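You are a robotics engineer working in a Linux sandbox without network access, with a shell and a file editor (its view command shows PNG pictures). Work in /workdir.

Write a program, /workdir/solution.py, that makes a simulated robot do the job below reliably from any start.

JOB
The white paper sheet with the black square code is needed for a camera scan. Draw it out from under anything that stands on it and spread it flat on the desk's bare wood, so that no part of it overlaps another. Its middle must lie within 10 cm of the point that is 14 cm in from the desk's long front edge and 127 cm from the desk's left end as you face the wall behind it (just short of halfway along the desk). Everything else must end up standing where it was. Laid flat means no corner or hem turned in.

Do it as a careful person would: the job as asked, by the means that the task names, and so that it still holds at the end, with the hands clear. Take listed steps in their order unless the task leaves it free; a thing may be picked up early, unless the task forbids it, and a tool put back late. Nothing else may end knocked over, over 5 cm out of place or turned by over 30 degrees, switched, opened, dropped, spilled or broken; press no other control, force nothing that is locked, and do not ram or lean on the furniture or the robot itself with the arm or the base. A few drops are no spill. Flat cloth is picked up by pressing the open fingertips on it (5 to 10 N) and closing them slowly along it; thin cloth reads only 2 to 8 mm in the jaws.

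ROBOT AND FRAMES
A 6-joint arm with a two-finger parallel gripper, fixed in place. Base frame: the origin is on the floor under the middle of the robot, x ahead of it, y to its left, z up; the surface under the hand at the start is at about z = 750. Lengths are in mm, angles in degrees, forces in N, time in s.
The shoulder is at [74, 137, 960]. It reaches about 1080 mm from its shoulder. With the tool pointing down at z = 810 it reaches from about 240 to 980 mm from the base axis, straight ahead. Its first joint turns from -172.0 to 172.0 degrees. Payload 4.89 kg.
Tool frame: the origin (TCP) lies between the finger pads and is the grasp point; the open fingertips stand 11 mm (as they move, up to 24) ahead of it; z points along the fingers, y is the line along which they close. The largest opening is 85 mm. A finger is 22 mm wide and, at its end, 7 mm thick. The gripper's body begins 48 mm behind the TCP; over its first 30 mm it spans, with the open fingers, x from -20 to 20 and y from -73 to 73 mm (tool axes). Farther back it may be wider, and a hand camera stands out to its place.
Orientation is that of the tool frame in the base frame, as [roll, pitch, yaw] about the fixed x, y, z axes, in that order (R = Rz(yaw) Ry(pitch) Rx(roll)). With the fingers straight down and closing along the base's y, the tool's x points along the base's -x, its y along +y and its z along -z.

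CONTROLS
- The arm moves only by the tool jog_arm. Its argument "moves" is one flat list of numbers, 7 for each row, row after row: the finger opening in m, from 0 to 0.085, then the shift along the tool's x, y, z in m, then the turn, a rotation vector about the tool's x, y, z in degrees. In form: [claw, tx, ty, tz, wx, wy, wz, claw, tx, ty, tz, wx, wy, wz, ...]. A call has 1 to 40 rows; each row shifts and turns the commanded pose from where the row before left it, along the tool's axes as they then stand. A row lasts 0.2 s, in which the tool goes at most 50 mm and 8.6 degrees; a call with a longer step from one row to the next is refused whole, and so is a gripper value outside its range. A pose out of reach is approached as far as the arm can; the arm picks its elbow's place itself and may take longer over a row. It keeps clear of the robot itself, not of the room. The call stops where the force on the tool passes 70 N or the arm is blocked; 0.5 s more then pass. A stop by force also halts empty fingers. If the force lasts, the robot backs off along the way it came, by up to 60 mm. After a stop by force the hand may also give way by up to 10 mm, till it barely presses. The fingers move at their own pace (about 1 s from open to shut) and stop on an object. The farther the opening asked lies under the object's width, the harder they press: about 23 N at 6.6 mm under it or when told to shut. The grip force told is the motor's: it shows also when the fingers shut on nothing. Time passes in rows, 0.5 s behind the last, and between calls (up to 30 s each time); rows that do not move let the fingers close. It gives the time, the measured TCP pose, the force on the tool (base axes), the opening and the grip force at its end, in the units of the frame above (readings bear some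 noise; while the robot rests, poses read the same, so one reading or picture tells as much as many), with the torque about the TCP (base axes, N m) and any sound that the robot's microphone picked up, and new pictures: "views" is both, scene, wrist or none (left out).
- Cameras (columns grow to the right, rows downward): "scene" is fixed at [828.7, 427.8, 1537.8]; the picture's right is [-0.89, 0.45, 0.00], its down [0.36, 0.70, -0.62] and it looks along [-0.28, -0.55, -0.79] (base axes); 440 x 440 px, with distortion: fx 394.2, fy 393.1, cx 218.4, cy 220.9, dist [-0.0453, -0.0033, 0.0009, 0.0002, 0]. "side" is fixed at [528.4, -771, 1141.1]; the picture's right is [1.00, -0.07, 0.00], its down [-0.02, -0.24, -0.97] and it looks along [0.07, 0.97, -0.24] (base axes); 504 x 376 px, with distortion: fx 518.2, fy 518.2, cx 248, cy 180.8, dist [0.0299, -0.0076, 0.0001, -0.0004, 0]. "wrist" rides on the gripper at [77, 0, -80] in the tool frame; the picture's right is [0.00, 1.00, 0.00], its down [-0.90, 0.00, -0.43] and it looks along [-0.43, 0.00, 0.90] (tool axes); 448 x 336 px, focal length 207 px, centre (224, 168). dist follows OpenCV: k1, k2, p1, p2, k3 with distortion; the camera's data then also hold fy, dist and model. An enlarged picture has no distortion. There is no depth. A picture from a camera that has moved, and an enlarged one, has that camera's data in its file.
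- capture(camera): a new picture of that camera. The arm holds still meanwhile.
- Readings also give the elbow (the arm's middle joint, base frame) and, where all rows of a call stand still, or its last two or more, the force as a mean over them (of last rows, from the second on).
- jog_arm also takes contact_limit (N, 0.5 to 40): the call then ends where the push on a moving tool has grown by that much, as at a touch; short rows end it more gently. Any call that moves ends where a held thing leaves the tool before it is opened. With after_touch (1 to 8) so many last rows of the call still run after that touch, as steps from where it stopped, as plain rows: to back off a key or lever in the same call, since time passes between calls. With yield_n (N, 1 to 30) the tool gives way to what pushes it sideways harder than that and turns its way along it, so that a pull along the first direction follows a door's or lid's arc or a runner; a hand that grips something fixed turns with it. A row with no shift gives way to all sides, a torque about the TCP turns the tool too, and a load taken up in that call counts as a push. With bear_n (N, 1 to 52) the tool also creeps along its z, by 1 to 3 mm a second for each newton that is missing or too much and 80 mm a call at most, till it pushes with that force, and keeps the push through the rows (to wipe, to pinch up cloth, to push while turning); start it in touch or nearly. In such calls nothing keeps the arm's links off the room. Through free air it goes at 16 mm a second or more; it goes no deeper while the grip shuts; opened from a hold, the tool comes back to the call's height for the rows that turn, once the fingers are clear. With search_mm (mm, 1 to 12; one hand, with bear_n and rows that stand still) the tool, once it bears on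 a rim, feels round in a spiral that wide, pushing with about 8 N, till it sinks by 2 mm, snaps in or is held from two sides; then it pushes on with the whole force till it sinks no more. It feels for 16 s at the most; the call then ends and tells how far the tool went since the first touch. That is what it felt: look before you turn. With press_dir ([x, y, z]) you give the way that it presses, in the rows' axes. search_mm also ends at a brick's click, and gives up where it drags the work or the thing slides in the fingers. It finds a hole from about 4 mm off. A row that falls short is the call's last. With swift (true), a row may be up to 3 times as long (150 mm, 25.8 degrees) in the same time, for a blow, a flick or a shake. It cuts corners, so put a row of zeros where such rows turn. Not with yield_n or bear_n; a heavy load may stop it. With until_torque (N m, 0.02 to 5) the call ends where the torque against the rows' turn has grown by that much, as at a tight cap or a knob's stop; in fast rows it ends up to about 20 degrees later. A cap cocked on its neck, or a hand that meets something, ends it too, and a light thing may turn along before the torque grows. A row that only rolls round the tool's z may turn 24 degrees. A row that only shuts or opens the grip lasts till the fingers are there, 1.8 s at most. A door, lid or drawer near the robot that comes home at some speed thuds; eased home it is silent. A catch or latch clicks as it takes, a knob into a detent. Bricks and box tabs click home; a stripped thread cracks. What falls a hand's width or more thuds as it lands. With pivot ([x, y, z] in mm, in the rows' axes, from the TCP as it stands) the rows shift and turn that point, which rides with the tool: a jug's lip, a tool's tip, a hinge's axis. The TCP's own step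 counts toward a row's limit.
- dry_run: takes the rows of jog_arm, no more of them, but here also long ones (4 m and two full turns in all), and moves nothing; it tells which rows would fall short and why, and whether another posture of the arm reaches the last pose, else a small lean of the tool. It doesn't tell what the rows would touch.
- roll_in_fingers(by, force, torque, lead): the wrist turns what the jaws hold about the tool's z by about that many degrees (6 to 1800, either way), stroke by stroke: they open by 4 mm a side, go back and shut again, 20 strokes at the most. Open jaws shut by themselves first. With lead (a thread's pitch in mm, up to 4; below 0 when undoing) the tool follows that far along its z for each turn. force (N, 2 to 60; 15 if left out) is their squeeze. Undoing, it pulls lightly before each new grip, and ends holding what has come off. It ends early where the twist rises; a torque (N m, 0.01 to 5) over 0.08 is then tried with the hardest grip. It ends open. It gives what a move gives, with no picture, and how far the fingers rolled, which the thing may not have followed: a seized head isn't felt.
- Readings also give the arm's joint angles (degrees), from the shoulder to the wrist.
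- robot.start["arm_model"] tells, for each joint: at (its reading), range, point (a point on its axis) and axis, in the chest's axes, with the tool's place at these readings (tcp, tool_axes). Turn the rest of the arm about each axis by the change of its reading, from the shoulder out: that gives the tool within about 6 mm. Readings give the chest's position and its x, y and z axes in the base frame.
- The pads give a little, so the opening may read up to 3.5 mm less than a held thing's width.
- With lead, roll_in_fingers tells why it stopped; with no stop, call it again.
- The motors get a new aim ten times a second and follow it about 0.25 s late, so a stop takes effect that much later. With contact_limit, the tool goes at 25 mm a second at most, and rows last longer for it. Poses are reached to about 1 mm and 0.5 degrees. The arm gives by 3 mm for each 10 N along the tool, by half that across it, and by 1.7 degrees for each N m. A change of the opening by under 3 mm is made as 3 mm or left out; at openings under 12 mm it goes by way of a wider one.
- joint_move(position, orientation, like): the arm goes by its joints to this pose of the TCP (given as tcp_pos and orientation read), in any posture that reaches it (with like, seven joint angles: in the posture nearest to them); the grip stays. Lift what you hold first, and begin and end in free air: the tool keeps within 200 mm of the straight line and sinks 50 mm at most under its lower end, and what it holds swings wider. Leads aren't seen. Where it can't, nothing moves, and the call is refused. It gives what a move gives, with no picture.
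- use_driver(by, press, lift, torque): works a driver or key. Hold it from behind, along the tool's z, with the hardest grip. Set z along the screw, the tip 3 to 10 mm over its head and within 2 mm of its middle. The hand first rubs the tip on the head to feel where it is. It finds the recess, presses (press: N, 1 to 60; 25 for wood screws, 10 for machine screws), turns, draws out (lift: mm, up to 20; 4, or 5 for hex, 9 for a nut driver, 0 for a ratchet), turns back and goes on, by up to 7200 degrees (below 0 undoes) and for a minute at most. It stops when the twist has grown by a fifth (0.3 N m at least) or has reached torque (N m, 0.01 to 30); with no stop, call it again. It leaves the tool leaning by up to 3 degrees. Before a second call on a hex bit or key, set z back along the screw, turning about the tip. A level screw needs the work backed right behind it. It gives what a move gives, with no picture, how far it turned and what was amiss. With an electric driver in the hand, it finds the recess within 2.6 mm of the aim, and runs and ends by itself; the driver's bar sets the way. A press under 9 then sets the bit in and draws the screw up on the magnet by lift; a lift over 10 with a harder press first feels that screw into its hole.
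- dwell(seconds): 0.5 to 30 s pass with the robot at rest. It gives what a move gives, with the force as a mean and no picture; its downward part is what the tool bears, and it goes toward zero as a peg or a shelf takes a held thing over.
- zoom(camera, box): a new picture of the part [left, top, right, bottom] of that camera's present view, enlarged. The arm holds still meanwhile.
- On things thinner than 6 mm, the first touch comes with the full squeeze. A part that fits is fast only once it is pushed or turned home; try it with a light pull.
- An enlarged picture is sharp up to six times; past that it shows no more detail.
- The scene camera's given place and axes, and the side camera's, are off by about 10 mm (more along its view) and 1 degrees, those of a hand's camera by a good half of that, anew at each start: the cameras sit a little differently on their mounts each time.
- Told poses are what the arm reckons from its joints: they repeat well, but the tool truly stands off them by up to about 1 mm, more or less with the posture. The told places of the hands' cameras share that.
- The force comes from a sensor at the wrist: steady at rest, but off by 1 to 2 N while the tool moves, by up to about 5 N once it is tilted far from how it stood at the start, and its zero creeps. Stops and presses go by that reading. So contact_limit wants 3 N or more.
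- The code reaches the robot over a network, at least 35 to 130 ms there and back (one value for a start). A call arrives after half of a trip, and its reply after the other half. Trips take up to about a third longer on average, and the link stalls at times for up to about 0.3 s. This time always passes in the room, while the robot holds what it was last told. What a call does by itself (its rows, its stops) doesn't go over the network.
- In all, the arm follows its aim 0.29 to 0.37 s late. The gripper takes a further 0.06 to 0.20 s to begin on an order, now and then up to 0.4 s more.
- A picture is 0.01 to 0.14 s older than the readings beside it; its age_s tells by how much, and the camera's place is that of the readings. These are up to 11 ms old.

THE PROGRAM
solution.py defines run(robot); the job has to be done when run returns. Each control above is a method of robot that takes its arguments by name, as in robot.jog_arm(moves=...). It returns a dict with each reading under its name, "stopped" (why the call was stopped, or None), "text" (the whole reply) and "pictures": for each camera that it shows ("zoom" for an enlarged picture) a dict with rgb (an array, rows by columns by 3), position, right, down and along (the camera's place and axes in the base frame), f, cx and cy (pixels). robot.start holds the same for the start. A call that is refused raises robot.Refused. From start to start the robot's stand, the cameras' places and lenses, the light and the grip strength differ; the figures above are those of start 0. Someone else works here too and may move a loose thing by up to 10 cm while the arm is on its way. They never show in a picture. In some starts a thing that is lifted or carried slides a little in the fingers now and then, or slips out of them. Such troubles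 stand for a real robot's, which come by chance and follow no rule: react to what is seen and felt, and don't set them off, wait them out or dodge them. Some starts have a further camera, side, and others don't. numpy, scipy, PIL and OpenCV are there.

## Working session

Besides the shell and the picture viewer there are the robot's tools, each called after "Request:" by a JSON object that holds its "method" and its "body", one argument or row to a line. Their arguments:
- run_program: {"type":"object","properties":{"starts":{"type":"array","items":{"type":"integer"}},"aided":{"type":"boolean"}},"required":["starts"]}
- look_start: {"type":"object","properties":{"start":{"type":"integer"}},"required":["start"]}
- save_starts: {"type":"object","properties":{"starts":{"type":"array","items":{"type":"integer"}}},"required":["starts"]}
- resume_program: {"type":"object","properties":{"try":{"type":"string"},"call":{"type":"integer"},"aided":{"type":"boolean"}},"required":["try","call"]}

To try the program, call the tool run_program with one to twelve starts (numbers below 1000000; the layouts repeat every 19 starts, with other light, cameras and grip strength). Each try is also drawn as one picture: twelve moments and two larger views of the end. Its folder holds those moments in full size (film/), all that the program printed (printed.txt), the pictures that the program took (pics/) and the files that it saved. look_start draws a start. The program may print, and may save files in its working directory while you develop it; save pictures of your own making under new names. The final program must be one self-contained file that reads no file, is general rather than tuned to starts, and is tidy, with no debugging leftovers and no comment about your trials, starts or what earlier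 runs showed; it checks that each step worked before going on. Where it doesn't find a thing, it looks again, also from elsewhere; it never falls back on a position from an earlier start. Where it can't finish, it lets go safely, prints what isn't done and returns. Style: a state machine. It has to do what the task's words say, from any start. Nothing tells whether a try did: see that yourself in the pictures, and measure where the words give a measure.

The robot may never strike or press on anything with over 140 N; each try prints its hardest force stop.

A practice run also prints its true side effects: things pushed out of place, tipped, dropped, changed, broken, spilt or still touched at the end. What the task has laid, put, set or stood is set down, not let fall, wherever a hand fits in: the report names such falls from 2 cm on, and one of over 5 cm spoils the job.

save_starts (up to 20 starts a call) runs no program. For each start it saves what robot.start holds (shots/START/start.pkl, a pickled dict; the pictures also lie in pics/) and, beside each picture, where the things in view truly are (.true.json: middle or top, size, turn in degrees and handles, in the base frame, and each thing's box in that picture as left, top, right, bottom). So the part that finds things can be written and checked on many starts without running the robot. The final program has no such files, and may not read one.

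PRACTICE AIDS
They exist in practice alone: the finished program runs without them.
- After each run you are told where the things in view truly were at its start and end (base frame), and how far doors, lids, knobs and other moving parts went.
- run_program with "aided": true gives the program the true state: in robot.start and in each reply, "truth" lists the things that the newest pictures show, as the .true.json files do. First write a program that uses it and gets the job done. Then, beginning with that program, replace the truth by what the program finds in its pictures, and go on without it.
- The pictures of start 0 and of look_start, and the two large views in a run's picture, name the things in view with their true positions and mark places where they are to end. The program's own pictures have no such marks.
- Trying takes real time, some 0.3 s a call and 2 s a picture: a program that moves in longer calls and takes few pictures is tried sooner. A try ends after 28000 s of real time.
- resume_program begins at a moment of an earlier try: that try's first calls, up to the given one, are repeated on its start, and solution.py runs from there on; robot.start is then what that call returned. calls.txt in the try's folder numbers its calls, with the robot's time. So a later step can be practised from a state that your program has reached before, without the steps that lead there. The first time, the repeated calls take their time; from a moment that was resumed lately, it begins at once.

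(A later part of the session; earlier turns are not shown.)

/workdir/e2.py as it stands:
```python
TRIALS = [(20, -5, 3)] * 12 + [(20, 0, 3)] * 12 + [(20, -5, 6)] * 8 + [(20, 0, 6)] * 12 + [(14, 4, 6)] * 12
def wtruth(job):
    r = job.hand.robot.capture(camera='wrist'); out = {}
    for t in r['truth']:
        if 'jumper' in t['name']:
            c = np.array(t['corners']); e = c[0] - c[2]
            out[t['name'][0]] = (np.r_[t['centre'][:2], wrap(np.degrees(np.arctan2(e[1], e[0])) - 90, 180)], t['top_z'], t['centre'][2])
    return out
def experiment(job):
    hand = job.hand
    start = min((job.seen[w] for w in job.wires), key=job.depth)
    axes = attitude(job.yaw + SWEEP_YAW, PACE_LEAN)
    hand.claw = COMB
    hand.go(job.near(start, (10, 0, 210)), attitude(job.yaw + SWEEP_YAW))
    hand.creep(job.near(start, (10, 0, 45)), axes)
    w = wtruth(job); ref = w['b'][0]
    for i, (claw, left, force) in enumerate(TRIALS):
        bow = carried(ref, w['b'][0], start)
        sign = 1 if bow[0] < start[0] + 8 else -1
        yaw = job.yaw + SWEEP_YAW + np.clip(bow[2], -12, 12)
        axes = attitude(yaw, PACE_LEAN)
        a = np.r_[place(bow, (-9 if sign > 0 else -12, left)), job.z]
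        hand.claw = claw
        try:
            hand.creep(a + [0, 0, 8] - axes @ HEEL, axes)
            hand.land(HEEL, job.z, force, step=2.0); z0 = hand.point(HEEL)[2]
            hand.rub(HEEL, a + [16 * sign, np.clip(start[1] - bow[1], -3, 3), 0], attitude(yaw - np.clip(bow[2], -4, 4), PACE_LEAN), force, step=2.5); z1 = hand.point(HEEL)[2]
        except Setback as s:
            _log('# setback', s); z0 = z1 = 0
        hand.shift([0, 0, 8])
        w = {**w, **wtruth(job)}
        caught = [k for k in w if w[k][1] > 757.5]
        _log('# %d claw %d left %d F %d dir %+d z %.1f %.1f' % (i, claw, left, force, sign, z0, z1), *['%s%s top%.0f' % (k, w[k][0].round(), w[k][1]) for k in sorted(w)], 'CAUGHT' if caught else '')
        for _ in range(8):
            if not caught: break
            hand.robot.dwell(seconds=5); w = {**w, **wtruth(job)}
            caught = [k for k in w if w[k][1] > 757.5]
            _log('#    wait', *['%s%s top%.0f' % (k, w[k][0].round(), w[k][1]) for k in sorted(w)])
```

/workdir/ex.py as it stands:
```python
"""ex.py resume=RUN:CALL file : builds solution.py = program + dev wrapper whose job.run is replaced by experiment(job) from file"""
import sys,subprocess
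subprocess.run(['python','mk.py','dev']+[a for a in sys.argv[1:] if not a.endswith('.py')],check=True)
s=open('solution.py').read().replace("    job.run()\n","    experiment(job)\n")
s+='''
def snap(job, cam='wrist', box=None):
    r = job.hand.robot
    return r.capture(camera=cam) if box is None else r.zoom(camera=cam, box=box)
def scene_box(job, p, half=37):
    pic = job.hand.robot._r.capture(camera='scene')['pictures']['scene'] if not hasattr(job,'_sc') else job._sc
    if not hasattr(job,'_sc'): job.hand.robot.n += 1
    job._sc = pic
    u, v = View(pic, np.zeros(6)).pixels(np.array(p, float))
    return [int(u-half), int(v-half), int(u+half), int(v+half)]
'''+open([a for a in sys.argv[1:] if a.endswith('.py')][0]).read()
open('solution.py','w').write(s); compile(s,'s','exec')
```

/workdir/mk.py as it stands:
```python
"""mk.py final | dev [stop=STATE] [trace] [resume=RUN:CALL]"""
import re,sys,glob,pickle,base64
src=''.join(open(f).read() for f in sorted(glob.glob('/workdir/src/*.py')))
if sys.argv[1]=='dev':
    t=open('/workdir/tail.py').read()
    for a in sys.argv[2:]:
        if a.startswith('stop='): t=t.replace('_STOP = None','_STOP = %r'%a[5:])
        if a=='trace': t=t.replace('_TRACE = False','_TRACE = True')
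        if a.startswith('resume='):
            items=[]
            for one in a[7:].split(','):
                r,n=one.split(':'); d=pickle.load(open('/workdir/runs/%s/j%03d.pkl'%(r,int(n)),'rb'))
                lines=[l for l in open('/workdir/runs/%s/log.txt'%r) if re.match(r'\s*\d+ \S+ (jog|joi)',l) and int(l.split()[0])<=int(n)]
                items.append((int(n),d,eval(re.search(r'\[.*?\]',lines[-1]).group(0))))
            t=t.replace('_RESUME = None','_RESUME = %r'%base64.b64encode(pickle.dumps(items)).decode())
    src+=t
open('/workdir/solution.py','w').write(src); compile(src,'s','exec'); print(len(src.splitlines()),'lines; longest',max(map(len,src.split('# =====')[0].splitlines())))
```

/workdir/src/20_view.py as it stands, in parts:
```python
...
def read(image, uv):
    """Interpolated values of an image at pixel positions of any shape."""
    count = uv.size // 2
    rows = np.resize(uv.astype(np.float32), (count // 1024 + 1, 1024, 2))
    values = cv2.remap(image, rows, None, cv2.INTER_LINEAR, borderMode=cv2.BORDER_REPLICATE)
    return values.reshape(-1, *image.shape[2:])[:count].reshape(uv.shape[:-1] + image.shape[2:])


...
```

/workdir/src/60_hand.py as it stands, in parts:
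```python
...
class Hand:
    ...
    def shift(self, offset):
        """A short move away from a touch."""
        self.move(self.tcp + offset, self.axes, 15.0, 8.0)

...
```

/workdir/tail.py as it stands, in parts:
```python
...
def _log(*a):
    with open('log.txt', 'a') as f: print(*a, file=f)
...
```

```bash
cd /workdir && grep '^#' runs/077_start33/log.txt | sed 's/claw //; s/left //; s/dir //; s/\. / /g; s/\.\]/]/g; s/  */ /g' | cut -c1-110
```

```text
# 0 20 -5 F 3 +1 z 755.3 755.2 b[889 26 -8] top754 r[898 24 -12] top754 
# 1 20 -5 F 3 -1 z 755.2 755.2 b[875 26 -8] top755 r[883 24 -12] top754 
# 2 20 -5 F 3 +1 z 755.3 755.6 b[888 26 -7] top755 r[895 24 -13] top754 
# 3 20 -5 F 3 -1 z 755.1 755.3 b[872 26 -8] top755 r[879 23 -14] top754 
# 4 20 -5 F 3 +1 z 755.3 755.7 b[885 26 -7] top755 r[889 24 -11] top755 
# 5 20 -5 F 3 -1 z 755.1 755.2 b[869 27 -8] top755 r[873 24 -12] top755 
# 6 20 -5 F 3 +1 z 755.2 755.2 b[884 27 -8] top755 r[886 24 -10] top755 
# 7 20 -5 F 3 -1 z 755.2 755.4 b[868 28 -8] top755 r[870 25 -10] top755 
# 8 20 -5 F 3 +1 z 755.4 755.4 b[881 27 -7] top755 r[884 24 -9] top755 
# 9 20 -5 F 3 +1 z 755.3 755.3 b[894 26 -4] top755 r[896 23 -7] top754 
# 10 20 -5 F 3 -1 z 755.2 755.3 b[878 25 -8] top755 r[880 23 -10] top755 
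# 11 20 -5 F 3 +1 z 755.3 755.4 b[892 28 -7] top755 r[895 25 -10] top755 
# 12 20 0 F 3 -1 z 755.3 755.4 b[876 26 -9] top755 r[879 23 -11] top755 
# 13 20 0 F 3 +1 z 755.3 755.6 b[891 27 -8] top757 r[893 24 -13] top755 
# 14 20 0 F 3 -1 z 755.2 755.2 b[876 27 -9] top755 r[878 25 -11] top755 
# 15 20 0 F 3 +1 z 755.5 755.5 b[891 27 -9] top755 r[893 24 -11] top755 
# 16 20 0 F 3 -1 z 755.3 755.0 b[875 27 -8] top755 r[877 24 -11] top755 
# 17 20 0 F 3 +1 z 755.2 755.1 b[891 26 -9] top758 r[893 24 -14] top755 CAUGHT
# wait b[891 26 -9] top758 r[893 24 -14] top755
# wait b[891 26 -9] top758 r[893 24 -14] top755
# wait b[891 26 -9] top758 r[893 24 -14] top755
# wait b[891 26 -9] top758 r[893 24 -14] top755
# wait b[891 26 -9] top758 r[893 24 -14] top755
# wait b[891 26 -9] top758 r[893 24 -14] top755
# wait b[891 26 -9] top758 r[893 24 -14] top755
# wait b[891 26 -9] top758 r[893 24 -14] top755
# 18 20 0 F 3 -1 z 755.2 755.1 b[876 28 -10] top755 r[878 25 -13] top755 
# 19 20 0 F 3 +1 z 755.2 755.4 b[891 27 -8] top755 r[893 24 -11] top755 
# 20 20 0 F 3 -1 z 755.2 755.2 b[875 26 -9] top755 r[877 23 -11] top755 
# 21 20 0 F 3 +1 z 755.3 755.3 b[890 28 -9] top755 r[893 25 -11] top755 
# 22 20 0 F 3 -1 z 755.1 755.0 b[874 26 -7] top755 r[877 23 -10] top755 
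# 23 20 0 F 3 +1 z 755.3 755.2 b[889 26 -9] top755 r[892 23 -11] top755 
# 24 20 -5 F 6 -1 z 755.0 754.9 b[876 26 -9] top755 r[878 23 -11] top755 
# 25 20 -5 F 6 +1 z 755.1 755.1 b[890 27 -8] top755 r[893 24 -10] top756 
# 26 20 -5 F 6 -1 z 755.0 754.8 b[877 28 -9] top755 r[880 25 -11] top756 
# 27 20 -5 F 6 +1 z 755.1 755.1 b[892 27 -9] top755 r[895 23 -11] top756 
# 28 20 -5 F 6 -1 z 754.9 755.3 b[878 26 -10] top756 r[880 23 -12] top756 
# 29 20 -5 F 6 +1 z 755.1 755.0 b[893 28 -8] top756 r[895 25 -10] top756 
# 30 20 -5 F 6 -1 z 755.2 755.0 b[877 28 -9] top756 r[880 25 -10] top756 
# 31 20 -5 F 6 +1 z 755.1 755.1 b[892 27 -9] top756 r[895 24 -11] top756 
# 32 20 0 F 6 -1 z 754.8 754.9 b[877 27 -9] top756 r[881 23 -9] top756 
# 33 20 0 F 6 +1 z 755.0 755.0 b[891 26 -10] top757 r[894 23 -12] top756 
# 34 20 0 F 6 -1 z 755.0 754.8 b[876 27 -9] top756 r[879 24 -10] top756 
# 35 20 0 F 6 +1 z 755.2 755.3 b[891 26 -8] top756 r[895 23 -10] top756 
# 36 20 0 F 6 -1 z 755.0 755.1 b[876 27 -9] top756 r[880 23 -9] top757 
# 37 20 0 F 6 +1 z 755.1 755.0 b[890 27 -8] top756 r[893 23 -9] top757 
# 38 20 0 F 6 -1 z 755.2 755.0 b[876 27 -8] top756 r[879 24 -8] top757 
# 39 20 0 F 6 +1 z 754.8 755.2 b[891 26 -8] top756 r[894 23 -9] top757 
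# 40 20 0 F 6 -1 z 755.1 755.0 b[876 28 -9] top757 r[880 24 -9] top757 
# 41 20 0 F 6 +1 z 755.2 755.0 b[890 26 -8] top757 r[893 23 -10] top757 
# 42 20 0 F 6 -1 z 754.9 754.8 b[876 27 -10] top757 r[879 24 -11] top757 
# 43 20 0 F 6 +1 z 754.9 755.1 b[891 27 -9] top757 r[894 24 -10] top757 
# 44 14 4 F 6 -1 z 755.1 755.2 b[878 26 -7] top759 r[881 23 -8] top758 CAUGHT
# wait b[878 26 -7] top759 r[881 23 -8] top758
# wait b[878 26 -7] top759 r[881 23 -8] top758
# wait b[878 26 -7] top759 r[881 23 -8] top758
# wait b[878 26 -7] top759 r[881 23 -8] top758
# wait b[878 26 -7] top759 r[881 23 -8] top758
# wait b[878 26 -7] top759 r[881 23 -8] top758
# wait b[878 26 -7] top759 r[881 23 -8] top758
# wait b[878 26 -7] top759 r[881 23 -8] top758
# 45 14 4 F 6 +1 z 754.9 755.1 b[892 26 -10] top759 r[894 24 -12] top759 CAUGHT
# wait b[892 26 -10] top759 r[894 24 -12] top759
# wait b[892 26 -10] top759 r[894 24 -12] top759
# wait b[892 26 -10] top759 r[894 24 -12] top759
# wait b[892 26 -10] top759 r[894 24 -12] top759
# wait b[892 26 -10] top759 r[894 24 -12] top759
# wait b[892 26 -10] top759 r[894 24 -12] top759
# wait b[892 26 -10] top759 r[894 24 -12] top759
# wait b[892 26 -10] top759 r[894 24 -12] top759
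# 46 14 4 F 6 -1 z 755.2 754.8 b[876 26 -9] top760 r[879 24 -10] top759 CAUGHT
# wait b[876 26 -9] top760 r[879 24 -10] top759
# wait b[876 26 -9] top760 r[879 24 -10] top759
# wait b[876 26 -9] top760 r[879 24 -10] top759
# wait b[876 26 -9] top760 r[879 24 -10] top759
# wait b[876 26 -9] top760 r[879 24 -10] top759
# wait b[876 26 -9] top760 r[879 24 -10] top759
# wait b[876 26 -9] top760 r[879 24 -10] top759
# wait b[876 26 -9] top760 r[879 24 -10] top759
# 47 14 4 F 6 +1 z 755.0 755.3 b[889 28 -9] top760 r[892 26 -12] top759 CAUGHT
# wait b[889 28 -9] top760 r[892 26 -12] top759
# wait b[889 28 -9] top760 r[892 26 -12] top759
# wait b[889 28 -9] top760 r[892 26 -12] top759
# wait b[889 28 -9] top760 r[892 26 -12] top759
# wait b[889 28 -9] top760 r[892 26 -12] top759
# wait b[889 28 -9] top760 r[892 26 -12] top759
# wait b[889 28 -9] top760 r[892 26 -12] top759
# wait b[889 28 -9] top760 r[892 26 -12] top759
# 48 14 4 F 6 -1 z 755.0 755.0 b[876 26 -8] top760 r[878 24 -10] top759 CAUGHT
# wait b[876 26 -8] top760 r[878 24 -10] top759
# wait b[876 26 -8] top760 r[878 24 -10] top759
# wait b[876 26 -8] top760 r[878 24 -10] top759
# wait b[876 26 -8] top760 r[878 24 -10] top759
# wait b[876 26 -8] top760 r[878 24 -10] top759
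# wait b[876 26 -8] top760 r[878 24 -10] top759
# wait b[876 26 -8] top760 r[878 24 -10] top759
# wait b[876 26 -8] top760 r[878 24 -10] top759
# 49 14 4 F 6 +1 z 755.3 755.1 b[890 27 -9] top760 r[892 25 -12] top759 CAUGHT
# wait b[890 27 -9] top760 r[892 25 -12] top759
# wait b[890 27 -9] top760 r[892 25 -12] top759
# wait b[890 27 -9] top760 r[892 25 -12] top759
# wait b[890 27 -9] top760 r[892 25 -12] top759
# wait b[890 27 -9] top760 r[892 25 -12] top759
# wait b[890 27 -9] top760 r[892 25 -12] top759
# wait b[890 27 -9] top760 r[892 25 -12] top759
# wait b[890 27 -9] top760 r[892 25 -12] top759
# 50 14 4 F 6 -1 z 755.1 755.0 b[876 26 -8] top760 r[878 25 -10] top759 CAUGHT
# wait b[876 26 -8] top760 r[878 25 -10] top759
# wait b[876 26 -8] top760 r[878 25 -10] top759
# wait b[876 26 -8] top760 r[878 25 -10] top759
# wait b[876 26 -8] top760 r[878 25 -10] top759
# wait b[876 26 -8] top760 r[878 25 -10] top759
# wait b[876 26 -8] top760 r[878 25 -10] top759
# wait b[876 26 -8] top760 r[878 25 -10] top759
# wait b[876 26 -8] top760 r[878 25 -10] top759
# 51 14 4 F 6 +1 z 755.1 755.4 b[889 26 -9] top760 r[892 25 -11] top759 CAUGHT
# wait b[889 26 -9] top760 r[892 25 -11] top759
# wait b[889 26 -9] top760 r[892 25 -11] top759
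# wait b[889 26 -9] top760 r[892 25 -11] top759
# wait b[889 26 -9] top760 r[892 25 -11] top759
# wait b[889 26 -9] top760 r[892 25 -11] top759
# wait b[889 26 -9] top760 r[892 25 -11] top759
# wait b[889 26 -9] top760 r[892 25 -11] top759
# wait b[889 26 -9] top760 r[892 25 -11] top759
# 52 14 4 F 6 -1 z 755.3 755.1 b[876 27 -8] top760 r[879 25 -10] top759 CAUGHT
# wait b[876 27 -8] top760 r[879 25 -10] top759
# wait b[876 27 -8] top760 r[879 25 -10] top759
# wait b[876 27 -8] top760 r[879 25 -10] top759
# wait b[876 27 -8] top760 r[879 25 -10] top759
# wait b[876 27 -8] top760 r[879 25 -10] top759
# wait b[876 27 -8] top760 r[879 25 -10] top759
# wait b[876 27 -8] top760 r[879 25 -10] top759
# wait b[876 27 -8] top760 r[879 25 -10] top759
# 53 14 4 F 6 +1 z 755.2 755.3 b[892 27 -9] top760 r[894 25 -11] top759 CAUGHT
# wait b[892 27 -9] top760 r[894 25 -11] top759
# wait b[892 27 -9] top760 r[894 25 -11] top759
# wait b[892 27 -9] top760 r[894 25 -11] top759
# wait b[892 27 -9] top760 r[894 25 -11] top759
# wait b[892 27 -9] top760 r[894 25 -11] top759
# wait b[892 27 -9] top760 r[894 25 -11] top759
# wait b[892 27 -9] top760 r[894 25 -11] top759
# wait b[892 27 -9] top760 r[894 25 -11] top759
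# 54 14 4 F 6 -1 z 755.2 755.2 b[876 27 -7] top760 r[879 25 -9] top759 CAUGHT
# wait b[876 27 -7] top760 r[879 25 -9] top759
# wait b[876 27 -7] top760 r[879 25 -9] top759
# wait b[876 27 -7] top760 r[879 25 -9] top759
# wait b[876 27 -7] top760 r[879 25 -9] top759
# wait b[876 27 -7] top760 r[879 25 -9] top759
# wait b[876 27 -7] top760 r[879 25 -9] top759
# wait b[876 27 -7] top760 r[879 25 -9] top759
# wait b[876 27 -7] top760 r[879 25 -9] top759
# 55 14 4 F 6 +1 z 755.2 755.3 b[891 27 -10] top760 r[893 26 -12] top759 CAUGHT
# wait b[891 27 -10] top760 r[893 26 -12] top759
# wait b[891 27 -10] top760 r[893 26 -12] top759
# wait b[891 27 -10] top760 r[893 26 -12] top759
# wait b[891 27 -10] top760 r[893 26 -12] top759
# wait b[891 27 -10] top760 r[893 26 -12] top759
# wait b[891 27 -10] top760 r[893 26 -12] top759
# wait b[891 27 -10] top760 r[893 26 -12] top759
# wait b[891 27 -10] top760 r[893 26 -12] top759
```

```bash
cd /workdir && python - <<'P'
s=open('e2.py').read()
s=s.replace(s.splitlines()[0],"TRIALS = [(20, 0, -6)] * 16 + [(20, 0, -4)] * 16 + [(20, -3, -5)] * 16 + [(20, 0, -2)] * 16")
s=s.replace("(claw, left, force) in enumerate(TRIALS):","(claw, left, back) in enumerate(TRIALS):\n        force = 3.0")
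s=s.replace("(-9 if sign > 0 else -12, left)","(back if sign > 0 else -12, left)")
s=s.replace("w[k][1] > 757.5","w[k][1] > 761.5 or w[k][2] > 757")
s=s.replace("""_log('# %d claw %d left %d F %d dir %+d z %.1f %.1f' % (i, claw, left, force, sign, z0, z1), *['%s%s top%.0f' % (k, w[k][0].round(), w[k][1]) for k in sorted(w)], 'CAUGHT' if caught else '')""",
"""if sign > 0 or caught: _log('# %d L%d B%d %+d z %.1f %.1f' % (i, left, back, sign, z0, z1), *['%s %.0f %.0f %.0f ^%.0f' % (k, *w[k][0], w[k][1]) for k in sorted(w)], 'CAUGHT' if caught else '')
        if caught:
            hand.shift([0, 0, 15]); hand.robot.zoom(camera='wrist', box=[150, 140, 300, 252]); hand.robot.zoom(camera='scene', box=scene_box(job, hand.tcp)); w = {**w, **wtruth(job)}; _log('# up', w); return""")
open('e2.py','w').write(s)
P
python ex.py resume=068_start33:96 e2.py
```

```text
1318 lines; longest 113
```

Request:
{"method": "resume_program", "body": {
  "try": "068_start33",
  "call": 96,
  "aided": true
}}

```text
start 33: the program ran to its end; ended at 614 s after 388 calls; force stops 0; side effects: phone was pushed out of place; picture: runs/078_start33/film.png
truly, at the start (base frame, mm): marker sheet middle [917.0, 13.0, 753.0], its own corners [[877.0, 190.0, 753.0], [763.0, -84.0, 753.0], [957.0, -165.0, 753.0], [1071.0, 109.0, 754.0]], 100% lying open; desk front strip top [600.0, -370.0, 750.0], turned -90.0 degrees; aisle side propeller middle [851.0, -140.0, 870.0], turned -90.0 degrees; aisle side small motor middle [857.0, -156.0, 857.0], turned to 0.0 degrees (shut 0.0, open 360.0)
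truly, at the end (base frame, mm): marker sheet middle [783.0, 18.0, 752.0], its own corners [[753.0, 198.0, 753.0], [623.0, -70.0, 750.0], [812.0, -161.0, 753.0], [942.0, 106.0, 753.0]], 100% lying open; desk front strip top [600.0, -370.0, 750.0], turned -90.0 degrees; black jumper wire middle [895.0, 26.0, 755.0]; red jumper wire middle [895.0, 21.0, 755.0]; receiver stand middle [849.0, 125.0, 770.0], turned to 58.0 degrees (shut 0.0, open 58.0); receiver power button middle [808.0, 65.0, 825.0], slid to -0.0 (shut 0.0, open 1.0); receiver search button middle [804.0, 65.0, 811.0], slid to -0.0 (shut 0.0, open 1.0); receiver band button middle [799.0, 65.0, 798.0], slid to -0.0 (shut 0.0, open 1.0); receiver channel button middle [795.0, 65.0, 784.0], slid to -0.0 (shut 0.0, open 1.0); receiver record button middle [791.0, 65.0, 771.0], slid to -0.0 (shut 0.0, open 1.0); inner whip aerial middle [831.0, 84.0, 874.0], turned to -1.1 degrees (shut 0.0, open 75.0); desk mat middle [983.0, -78.0, 751.0], turned -88.0 degrees; video receiver middle [810.0, 126.0, 793.0], turned -92.0 degrees; inner heavy motor middle [1034.0, 14.0, 864.0], turned to -0.0 degrees (shut 0.0, open 360.0); propeller nut middle [1034.0, 14.0, 911.0], turned -90.0 degrees; outer whip aerial middle [835.0, 160.0, 877.0], turned to -1.1 degrees (shut 0.0, open 75.0)
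truly, parts that move: aisle side small motor turns from 0 (shut) to 360 (open) degrees: 0 at the start, 0 to 0 on the way, 0 at the end; inner whip aerial turns from 0 (shut) to 75 (open) degrees: -0.1 at the start, -1.1 to -0.1 on the way, -1.1 at the end; receiver power button slides from 0 (shut) to 1 (open) mm: -0 at the start, -0 to -0 on the way, -0 at the end; outer whip aerial turns from 0 (shut) to 75 (open) degrees: -0.1 at the start, -1.1 to -0.1 on the way, -1.1 at the end; receiver search button slides from 0 (shut) to 1 (open) mm: -0 at the start, -0 to -0 on the way, -0 at the end; receiver band button slides from 0 (shut) to 1 (open) mm: -0 at the start, -0 to -0 on the way, -0 at the end; receiver channel button slides from 0 (shut) to 1 (open) mm: -0 at the start, -0 to -0 on the way, -0 at the end; inner heavy motor turns from 0 (shut) to 360 (open) degrees: -0 at the start, -0 to -0 on the way, -0 at the end
```

```bash
cd /workdir && grep '^#' runs/078_start33/log.txt | cut -c1-200
```

```text
# 0 L0 B-6 +1 z 755.1 755.4 b 890 27 -8 ^754 r 897 25 -14 ^754 
# 2 L0 B-6 +1 z 755.3 755.1 b 890 27 -9 ^754 r 895 25 -15 ^754 
# 4 L0 B-6 +1 z 755.3 755.6 b 889 28 -9 ^755 r 893 26 -14 ^755 
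# 6 L0 B-6 +1 z 755.2 755.4 b 885 28 -8 ^755 r 889 25 -12 ^755 
# 8 L0 B-6 +1 z 755.2 755.4 b 884 28 -9 ^755 r 888 25 -11 ^755 
# 10 L0 B-6 +1 z 755.3 755.5 b 884 27 -7 ^755 r 886 24 -9 ^755 
# 12 L0 B-6 +1 z 755.4 755.3 b 882 27 -6 ^755 r 884 24 -9 ^755 
# 13 L0 B-6 +1 z 755.2 755.5 b 895 26 -6 ^755 r 897 24 -8 ^755 
# 15 L0 B-6 +1 z 755.6 755.3 b 891 26 -7 ^755 r 893 23 -10 ^755 
# 17 L0 B-4 +1 z 755.3 755.1 b 888 28 -9 ^755 r 890 25 -11 ^755 
# 19 L0 B-4 +1 z 755.3 755.8 b 886 26 -7 ^755 r 888 23 -10 ^755 
# 21 L0 B-4 +1 z 755.2 755.5 b 883 26 -9 ^755 r 886 23 -11 ^755 
# 23 L0 B-4 +1 z 755.1 755.6 b 882 26 -3 ^755 r 885 23 -5 ^755 
# 24 L0 B-4 +1 z 755.5 755.1 b 895 26 -6 ^755 r 898 23 -9 ^755 
# 26 L0 B-4 +1 z 755.6 755.5 b 893 26 -9 ^755 r 895 23 -12 ^755 
# 28 L0 B-4 +1 z 755.4 755.0 b 892 28 -10 ^755 r 894 24 -12 ^755 
# 30 L0 B-4 +1 z 755.2 755.6 b 889 27 -8 ^755 r 891 24 -11 ^755 
# 32 L-3 B-5 +1 z 755.4 755.6 b 886 26 -7 ^755 r 888 22 -10 ^755 
# 34 L-3 B-5 +1 z 755.4 755.4 b 884 27 -7 ^755 r 886 23 -10 ^755 
# 36 L-3 B-5 +1 z 755.3 755.3 b 881 27 -3 ^755 r 884 23 -6 ^755 
# 37 L-3 B-5 +1 z 755.3 755.6 b 894 26 -5 ^755 r 896 22 -9 ^755 
# 39 L-3 B-5 +1 z 755.1 755.4 b 890 27 -8 ^755 r 893 22 -11 ^755 
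# 41 L-3 B-5 +1 z 755.5 755.6 b 886 27 -7 ^755 r 889 23 -11 ^755 
# 43 L-3 B-5 +1 z 755.1 755.7 b 884 27 -6 ^755 r 887 22 -10 ^755 
# 45 L-3 B-5 +1 z 755.4 755.2 b 883 27 -6 ^755 r 886 22 -10 ^755 
# 46 L-3 B-5 +1 z 755.1 755.3 b 895 25 -8 ^755 r 898 20 -13 ^755 
# 48 L0 B-2 +1 z 755.5 755.4 b 894 27 -7 ^758 r 894 23 -16 ^755 
# 50 L0 B-2 +1 z 755.5 755.3 b 893 27 -8 ^758 r 894 23 -17 ^755 
# 52 L0 B-2 +1 z 755.5 755.1 b 890 27 -8 ^758 r 890 23 -17 ^755 
# 54 L0 B-2 +1 z 755.3 755.5 b 888 27 -4 ^758 r 889 22 -14 ^755 
# 56 L0 B-2 +1 z 755.4 755.5 b 886 27 -8 ^758 r 886 22 -17 ^755 
# 58 L0 B-2 +1 z 755.3 755.4 b 885 26 -5 ^758 r 885 22 -17 ^756 
# 60 L0 B-2 +1 z 755.2 755.4 b 883 27 -9 ^758 r 883 23 -20 ^755 
# 61 L0 B-2 +1 z 755.4 755.5 b 896 27 -7 ^758 r 896 22 -20 ^756 
# 63 L0 B-2 +1 z 755.4 755.4 b 895 26 -7 ^758 r 895 21 -19 ^756 
```

```bash
cd /workdir && python mk.py final && cmp solution.py runs/070_start7333/solution.py && echo identical; cat runs/070_start18386/printed.txt; sed -n 96,140p runs/070_start18386/calls.txt | awk '{printf "%s:%s:%s ", $1,$2,substr($4,1,3)}'; echo; head -3 runs/070_start18386/calls.txt; ls runs | tail -22 | tr '\n' ' '
```

```text
1238 lines; longest 113
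identical
The phone has slipped; taking a new hold.
Setback in putting the wires back: a wire is not in sight.
Setback in putting the wires back: a wire is not in sight.
Setback in putting the wires back: a wire is not in sight.
Setback in putting the wires back: a wire is not in sight.
Setback in putting the wires back: a wire is not in sight.
Setback in putting the wires back: a wire is not in sight.
The phone has slipped; taking a new hold.
The phone has slipped; taking a new hold.
Not done: putting the wires back (a wire is not in sight).
96:152.8:jog 97:155.5:jog 98:157.8:jog 99:159.8:jog 100:161.5:jog 101:163.1:jog 102:163.1:zoo 103:164.9:jog 104:167.0:jog 105:169.1:jog 106:170.4:jog 107:172.5:jog 108:173.8:jog 109:175.6:jog 110:177.1:jog 111:177.1:zoo 112:179.5:jog 113:179.6:zoo 114:181.2:jog 115:181.3:zoo 116:186.6:jog 117:193.9:jog 118:195.7:jog 119:197.3:jog 120:198.7:jog 121:200.8:jog 122:201.7:jog 123:202.8:jog 124:204.8:jog 125:206.1:jog 126:208.2:jog 127:209.1:jog 128:210.1:jog 129:212.0:jog 130:213.3:jog 131:215.5:jog 132:216.4:jog 133:217.3:jog 134:219.3:jog 135:220.7:jog 136:222.6:jog 137:223.5:jog 138:224.4:jog 139:225.3:jog 140:227.9:jog 
1 2.5 s jog_arm
2 2.6 s capture
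3 4.1 s jog_arm
069_start4160 069_start5219 069_start6274 070_start140498 070_start18386 070_start29441 070_start351555 070_start7333 070_start862610 071_start33 072_start33 073_start33 074_start33 075_start33 076_start18386 076_start241 076_start38 076_start39 076_start40 076_start41 077_start33 078_start33 
```

```bash
cd /workdir && cat > solution.py <<'P'
import numpy as np
def show(tag, r):
    out = []
    for t in r.get('truth', []):
        if 'jumper' in t['name']:
            out.append('%s c%s L%s R%s top %s' % (t['name'][0], t['centre'], t['corners'][0], t['corners'][2], t['top_z']))
    print(tag, r.get('time'), r.get('tcp_pos'), r.get('contact_force'), *sorted(out))
def run(robot):
    print(robot.start['tcp_pos'], robot.start['orientation'], robot.start['opening'])
    show('now', robot.capture(camera='wrist'))
    robot.zoom(camera='wrist', box=[150, 140, 300, 252])
    for k in range(8):
        robot.dwell(seconds=5)
        show('wait', robot.capture(camera='wrist'))
    robot.zoom(camera='wrist', box=[150, 140, 300, 252])
P
```

```text
(no output)
```

Request:
{"method": "resume_program", "body": {
  "try": "070_start18386",
  "call": 137,
  "aided": true
}}

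```text
start 18386: the program ran to its end; ended at 269 s after 19 calls; force stops 0; side effects: phone was pushed out of place; red jumper was pushed out of place; black jumper is still touched; picture: runs/079_start18386/film.png
truly, at the start (base frame, mm): marker sheet middle [917.0, -37.0, 753.0], its own corners [[877.0, 140.0, 753.0], [763.0, -134.0, 753.0], [957.0, -215.0, 753.0], [1071.0, 60.0, 754.0]], 100% lying open; desk front strip top [600.0, -420.0, 750.0], turned -90.0 degrees; propeller nut middle [659.0, 297.0, 907.0], turned -90.0 degrees; aisle side heavy motor middle [659.0, 297.0, 860.0], turned to -0.0 degrees (shut 0.0, open 360.0); usb stick middle [844.0, 195.0, 758.0], turned -4.0 degrees
truly, at the end (base frame, mm): marker sheet middle [785.0, -33.0, 752.0], its own corners [[752.0, 145.0, 753.0], [628.0, -125.0, 750.0], [819.0, -212.0, 753.0], [943.0, 58.0, 753.0]], 100% lying open; desk front strip top [600.0, -420.0, 750.0], turned -90.0 degrees; black jumper wire middle [933.0, -23.0, 758.0]; red jumper wire middle [933.0, -28.0, 754.0]; desk mat middle [983.0, -128.0, 751.0], turned -88.0 degrees; receiver stand middle [851.0, 74.0, 770.0], turned to 58.0 degrees (shut 0.0, open 58.0); inner heavy motor middle [1034.0, -36.0, 864.0], turned to -0.0 degrees (shut 0.0, open 360.0); inner whip aerial middle [833.0, 33.0, 875.0], turned to -0.2 degrees (shut 0.0, open 75.0); video receiver middle [811.0, 75.0, 793.0], turned -91.0 degrees; propeller nut middle [1034.0, -36.0, 911.0], turned -90.0 degrees; inner small motor middle [1070.0, -82.0, 857.0], turned to 0.0 degrees (shut 0.0, open 360.0); outer whip aerial middle [835.0, 110.0, 877.0], turned to -0.2 degrees (shut 0.0, open 75.0); aisle side small motor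 middle [856.0, -206.0, 857.0], turned to -0.0 degrees (shut 0.0, open 360.0); aisle side propeller middle [850.0, -190.0, 870.0], turned -90.0 degrees; long-legged drone middle [1014.0, -232.0, 828.0], turned -90.0 degrees; usb stick middle [843.0, 194.0, 758.0], turned -4.0 degrees
truly, parts that move: aisle side heavy motor turns from 0 (shut) to 360 (open) degrees: -0 at the start, -0 to -0 on the way, 0 at the end; aisle side small motor turns from 0 (shut) to 360 (open) degrees: 0 at the start, 0 to 0 on the way, -0 at the end; battery strap turns from 0 (shut) to 150 (open) degrees: -0 at the start, -0 to -0 on the way, -0 at the end; outer small motor turns from 0 (shut) to 360 (open) degrees: -0 at the start, -0 to -0 on the way, -0 at the end; inner whip aerial turns from 0 (shut) to 75 (open) degrees: -0 at the start, -0.2 to -0 on the way, -0.2 at the end; outer whip aerial turns from 0 (shut) to 75 (open) degrees: -0 at the start, -0.2 to -0 on the way, -0.2 at the end; inner heavy motor turns from 0 (shut) to 360 (open) degrees: -0 at the start, -0 to -0 on the way, -0 at the end; inner small motor turns from 0 (shut) to 360 (open) degrees: 0 at the start, 0 to 0 on the way, 0 at the end
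[930.5, -20.2, 784.4] [179.9, 1.1, 177.7] 19.9
now None None None b c[933.0, -23.0, 758.0] L[936.0, 30.0, 756.0] R[905.0, -71.0, 754.0] top 763.0 r c[933.0, -28.0, 754.0] L[936.0, 31.0, 754.0] R[910.0, -83.0, 754.0] top 755.0
wait None None None b c[933.0, -23.0, 758.0] L[940.0, 30.0, 754.0] R[905.0, -71.0, 754.0] top 763.0 r c[933.0, -28.0, 754.0] L[935.0, 31.0, 754.0] R[910.0, -83.0, 754.0] top 755.0
wait None None None b c[933.0, -23.0, 758.0] L[940.0, 30.0, 754.0] R[905.0, -71.0, 754.0] top 763.0 r c[933.0, -28.0, 754.0] L[935.0, 31.0, 754.0] R[910.0, -83.0, 754.0] top 755.0
wait None None None b c[933.0, -23.0, 758.0] L[940.0, 30.0, 754.0] R[905.0, -71.0, 754.0] top 763.0 r c[933.0, -28.0, 754.0] L[935.0, 31.0, 754.0] R[910.0, -83.0, 754.0] top 755.0
wait None None None b c[933.0, -23.0, 758.0] L[940.0, 30.0, 754.0] R[905.0, -71.0, 754.0] top 763.0 r c[933.0, -28.0, 754.0] L[935.0, 31.0, 754.0] R[910.0, -83.0, 754.0] top 755.0
wait None None None b c[933.0, -23.0, 758.0] L[940.0, 30.0, 754.0] R[905.0, -71.0, 754.0] top 763.0 r c[933.0, -28.0, 754.0] L[935.0, 31.0, 754.0] R[910.0, -83.0, 754.0] top 755.0
wait None None None b c[933.0, -23.0, 758.0] L[940.0, 30.0, 754.0] R[905.0, -71.0, 754.0] top 763.0 r c[933.0, -28.0, 754.0] L[935.0, 31.0, 754.0] R[910.0, -83.0, 754.0] top 755.0
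wait None None None b c[933.0, -23.0, 758.0] L[940.0, 30.0, 754.0] R[905.0, -71.0, 754.0] top 763.0 r c[933.0, -28.0, 754.0] L[935.0, 31.0, 754.0] R[910.0, -83.0, 754.0] top 755.0
wait None None None b c[933.0, -23.0, 758.0] L[940.0, 30.0, 754.0] R[905.0, -71.0, 754.0] top 763.0 r c[933.0, -28.0, 754.0] L[935.0, 31.0, 754.0] R[910.0, -83.0, 754.0] top 755.0
```

```bash
cd /workdir && python mk.py final; sed 's/\.0//g' runs/079_start18386/printed.txt | cut -c1-230; ls runs/079_start18386/pics | grep png | tail -12 | tr '\n' ' '
```

```text
1238 lines; longest 113
[930.5, -20.2, 784.4] [179.9, 1.1, 177.7] 19.9
now None None None b c[933, -23, 758] L[936, 30, 756] R[905, -71, 754] top 763 r c[933, -28, 754] L[936, 31, 754] R[910, -83, 754] top 755
wait None None None b c[933, -23, 758] L[940, 30, 754] R[905, -71, 754] top 763 r c[933, -28, 754] L[935, 31, 754] R[910, -83, 754] top 755
wait None None None b c[933, -23, 758] L[940, 30, 754] R[905, -71, 754] top 763 r c[933, -28, 754] L[935, 31, 754] R[910, -83, 754] top 755
wait None None None b c[933, -23, 758] L[940, 30, 754] R[905, -71, 754] top 763 r c[933, -28, 754] L[935, 31, 754] R[910, -83, 754] top 755
wait None None None b c[933, -23, 758] L[940, 30, 754] R[905, -71, 754] top 763 r c[933, -28, 754] L[935, 31, 754] R[910, -83, 754] top 755
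wait None None None b c[933, -23, 758] L[940, 30, 754] R[905, -71, 754] top 763 r c[933, -28, 754] L[935, 31, 754] R[910, -83, 754] top 755
wait None None None b c[933, -23, 758] L[940, 30, 754] R[905, -71, 754] top 763 r c[933, -28, 754] L[935, 31, 754] R[910, -83, 754] top 755
wait None None None b c[933, -23, 758] L[940, 30, 754] R[905, -71, 754] top 763 r c[933, -28, 754] L[935, 31, 754] R[910, -83, 754] top 755
wait None None None b c[933, -23, 758] L[940, 30, 754] R[905, -71, 754] top 763 r c[933, -28, 754] L[935, 31, 754] R[910, -83, 754] top 755
166_wrist.png 167_zoom.png 169_wrist.png 172_wrist.png 174_wrist.png 176_wrist.png 179_wrist.png 181_wrist.png 183_wrist.png 186_wrist.png 187_zoom.png 
```

```bash
cd /workdir && python - <<'P'
import cv2,numpy as np
im=cv2.imread('runs/079_start18386/pics/187_zoom.png').astype(np.float32)
im=(255*(im/255)**0.55).astype(np.uint8)
cv2.imwrite('pics/w.png',cv2.resize(im,None,fx=1.6,fy=1.6,interpolation=cv2.INTER_CUBIC))
P
```

```text
(no output)
```

View /workdir/pics/w.png

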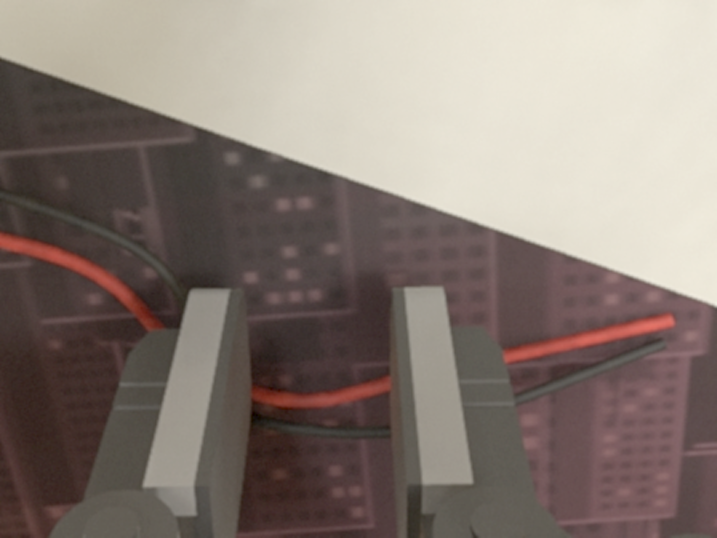

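```bash
cd /workdir && python - <<'P'
s=open('e2.py').read()
s=s.replace(s.splitlines()[0],"TRIALS = [(20, 0, -16)] * 12 + [(20, -3, -16)] * 12 + [(20, 0, -20)] * 12 + [(20, -3, -20)] * 16 + [(20, -3, -23)] * 12")
s=s.replace("(back if sign > 0 else -12, left)","(back if sign > 0 else -12, left if sign > 0 else 0)")
open('e2.py','w').write(s)
P
python ex.py resume=068_start33:96 e2.py
```

```text
1318 lines; longest 113
```

Request:
{"method": "resume_program", "body": {
  "try": "068_start33",
  "call": 96,
  "aided": true
}}

```text
start 33: the program ran to its end; ended at 609 s after 388 calls; force stops 0; side effects: phone was pushed out of place; red jumper was pushed out of place; picture: runs/080_start33/film.png
truly, at the start (base frame, mm): marker sheet middle [917.0, 13.0, 753.0], its own corners [[877.0, 190.0, 753.0], [763.0, -84.0, 753.0], [957.0, -165.0, 753.0], [1071.0, 109.0, 754.0]], 100% lying open; desk front strip top [600.0, -370.0, 750.0], turned -90.0 degrees; aisle side propeller middle [851.0, -140.0, 870.0], turned -90.0 degrees; aisle side small motor middle [857.0, -156.0, 857.0], turned to 0.0 degrees (shut 0.0, open 360.0)
truly, at the end (base frame, mm): marker sheet middle [797.0, 17.0, 752.0], its own corners [[759.0, 194.0, 753.0], [642.0, -79.0, 750.0], [835.0, -161.0, 753.0], [952.0, 112.0, 753.0]], 100% lying open; desk front strip top [600.0, -370.0, 750.0], turned -90.0 degrees; black jumper wire middle [879.0, 26.0, 755.0]; red jumper wire middle [879.0, 18.0, 755.0]; receiver search button middle [816.0, 64.0, 811.0], slid to -0.0 (shut 0.0, open 1.0); receiver band button middle [812.0, 64.0, 798.0], slid to -0.0 (shut 0.0, open 1.0); receiver power button middle [820.0, 64.0, 825.0], slid to -0.0 (shut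 0.0, open 1.0); receiver channel button middle [807.0, 64.0, 784.0], slid to -0.0 (shut 0.0, open 1.0); receiver record button middle [803.0, 64.0, 771.0], slid to -0.0 (shut 0.0, open 1.0); receiver stand middle [859.0, 126.0, 770.0], turned to 58.0 degrees (shut 0.0, open 58.0); inner whip aerial middle [843.0, 84.0, 874.0], turned to -1.1 degrees (shut 0.0, open 75.0); video receiver middle [819.0, 126.0, 793.0], turned -90.0 degrees; desk mat middle [983.0, -78.0, 751.0], turned -88.0 degrees; outer whip aerial middle [843.0, 161.0, 877.0], turned to -1.1 degrees (shut 0.0, open 75.0); inner heavy motor middle [1034.0, 14.0, 864.0], turned to -0.0 degrees (shut 0.0, open 360.0); propeller nut middle [1034.0, 14.0, 911.0], turned -90.0 degrees
truly, parts that move: aisle side small motor turns from 0 (shut) to 360 (open) degrees: 0 at the start, 0 to 0 on the way, 0 at the end; inner whip aerial turns from 0 (shut) to 75 (open) degrees: -0.1 at the start, -1.1 to -0.1 on the way, -1.1 at the end; receiver power button slides from 0 (shut) to 1 (open) mm: -0 at the start, -0 to -0 on the way, -0 at the end; outer whip aerial turns from 0 (shut) to 75 (open) degrees: -0.1 at the start, -1.1 to -0.1 on the way, -1.1 at the end; receiver search button slides from 0 (shut) to 1 (open) mm: -0 at the start, -0 to -0 on the way, -0 at the end; receiver band button slides from 0 (shut) to 1 (open) mm: -0 at the start, -0 to -0 on the way, -0 at the end; receiver channel button slides from 0 (shut) to 1 (open) mm: -0 at the start, -0 to -0 on the way, -0 at the end; inner heavy motor turns from 0 (shut) to 360 (open) degrees: -0 at the start, -0 to -0 on the way, -0 at the end
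```

```bash
cd /workdir && python mk.py final; grep '^#' runs/080_start33/log.txt | cut -c1-200
```

```text
1238 lines; longest 113
# 0 L0 B-16 +1 z 754.8 755.3 b 889 27 -9 ^755 r 895 25 -15 ^754 
# 2 L0 B-16 +1 z 755.2 755.4 b 887 27 -8 ^755 r 892 25 -13 ^754 
# 4 L0 B-16 +1 z 755.0 755.0 b 888 26 -10 ^755 r 892 24 -14 ^754 
# 6 L0 B-16 +1 z 755.2 755.3 b 885 27 -8 ^755 r 889 25 -12 ^755 
# 8 L0 B-16 +1 z 755.3 755.4 b 883 28 -8 ^755 r 886 25 -11 ^755 
# 9 L0 B-16 +1 z 755.2 755.0 b 896 27 -10 ^755 r 898 24 -12 ^754 
# 11 L0 B-16 +1 z 755.1 755.3 b 894 27 -8 ^755 r 896 24 -11 ^755 
# 13 L-3 B-16 +1 z 755.0 754.9 b 893 28 -8 ^755 r 896 24 -11 ^755 
# 15 L-3 B-16 +1 z 755.3 755.5 b 892 26 -5 ^755 r 895 23 -9 ^755 
# 17 L-3 B-16 +1 z 755.3 755.2 b 888 27 -8 ^756 r 891 23 -11 ^755 
# 19 L-3 B-16 +1 z 755.2 755.2 b 886 25 -3 ^756 r 889 21 -7 ^755 
# 21 L-3 B-16 +1 z 754.9 755.2 b 883 27 -8 ^756 r 886 23 -11 ^756 
# 22 L-3 B-16 +1 z 755.1 755.2 b 897 27 -6 ^756 r 900 23 -10 ^756 
# 24 L0 B-20 +1 z 754.8 754.8 b 894 27 -10 ^755 r 897 23 -14 ^755 
# 26 L0 B-20 +1 z 754.7 755.2 b 894 26 -7 ^757 r 895 22 -14 ^755 
# 28 L0 B-20 +1 z 754.9 755.1 b 892 26 -11 ^755 r 895 22 -13 ^756 
# 30 L0 B-20 +1 z 754.9 755.3 b 890 27 -10 ^755 r 892 23 -13 ^757 
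# 32 L0 B-20 +1 z 754.9 755.0 b 888 26 -9 ^755 r 890 22 -12 ^757 
# 34 L0 B-20 +1 z 755.0 754.9 b 889 26 -9 ^757 r 890 23 -14 ^756 
# 36 L-3 B-20 +1 z 755.0 755.2 b 887 27 -6 ^758 r 888 23 -12 ^756 
# 38 L-3 B-20 +1 z 755.0 755.0 b 886 27 -9 ^756 r 889 22 -13 ^757 
# 40 L-3 B-20 +1 z 755.0 755.3 b 886 27 -7 ^756 r 889 22 -12 ^757 
# 42 L-3 B-20 +1 z 755.1 754.8 b 887 27 -6 ^756 r 889 22 -11 ^756 
# 44 L-3 B-20 +1 z 755.0 755.0 b 885 27 -7 ^756 r 888 21 -12 ^757 
# 46 L-3 B-20 +1 z 755.0 754.7 b 882 28 -9 ^756 r 885 22 -13 ^757 
# 47 L-3 B-20 +1 z 754.7 754.8 b 898 26 -10 ^756 r 900 20 -14 ^757 
# 49 L-3 B-20 +1 z 755.1 755.1 b 897 27 -7 ^756 r 899 22 -12 ^757 
# 51 L-3 B-20 +1 z 754.8 754.7 b 896 27 -9 ^756 r 899 21 -13 ^757 
# 53 L-3 B-23 +1 z 754.7 755.0 b 893 27 -4 ^756 r 896 21 -10 ^757 
# 55 L-3 B-23 +1 z 754.7 754.9 b 891 27 -5 ^756 r 894 20 -11 ^757 
# 57 L-3 B-23 +1 z 754.6 754.9 b 888 27 -1 ^759 r 889 20 -15 ^757 
# 59 L-3 B-23 +1 z 754.7 754.7 b 885 25 -5 ^760 r 885 18 -19 ^758 
# 61 L-3 B-23 +1 z 755.0 754.7 b 882 26 -5 ^761 r 882 19 -22 ^758 
# 62 L-3 B-23 +1 z 754.7 754.6 b 896 24 -6 ^761 r 895 18 -23 ^758 
```

```bash
cd /workdir && cat > e3head.py <<'P'
import numpy as np
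def show(tag, robot, r=None):
    p = robot.capture(camera='wrist'); out = []; caught = False
    for t in p.get('truth', []):
        if 'jumper' in t['name']:
            out.append('%s %s L%s R%s ^%s' % (t['name'][0], t['centre'], t['corners'][0], t['corners'][2], t['top_z']))
            caught |= t['top_z'] > 760
    print(tag, r and r['tcp_pos'], r and r['contact_force'], *sorted(out)[:1])
    return caught
def rows(claw, *rs):
    return [x for r in rs for x in [claw / 1000, r[0] / 1000, r[1] / 1000, r[2] / 1000, *(list(r[3:]) + [0, 0, 0])[:3]]]
Z = (0, 0, 0)
P
cat e3head.py - > solution.py <<'P'
def run(robot):
    steps = [('open35', lambda: robot.jog_arm(moves=rows(35, Z, Z, Z))),
             ('to20', lambda: robot.jog_arm(moves=rows(20, Z, Z, Z))),
             ('shut', lambda: robot.jog_arm(moves=rows(0, *[Z] * 10))),
             ('to20', lambda: robot.jog_arm(moves=rows(20, Z, Z, Z))),
             ('up10', lambda: robot.jog_arm(moves=rows(20, (0, 0, -10)))),
             ('wait', lambda: robot.dwell(seconds=20)),
             ('up15', lambda: robot.jog_arm(moves=rows(20, (0, 0, -15)))),
             ('wait', lambda: robot.dwell(seconds=20)),
             ('shut', lambda: robot.jog_arm(moves=rows(0, *[Z] * 10))),
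             ('open35', lambda: robot.jog_arm(moves=rows(35, Z, Z, Z))),
             ('shake', lambda: robot.jog_arm(moves=rows(35, (0, 0, -30), Z, (0, 0, 30), Z, (0, 0, -30), Z, (0, 0, 30), Z), swift=True))]
    for name, step in steps:
        if not show(name, robot, step()): break
P
```

```text
(no output)
```

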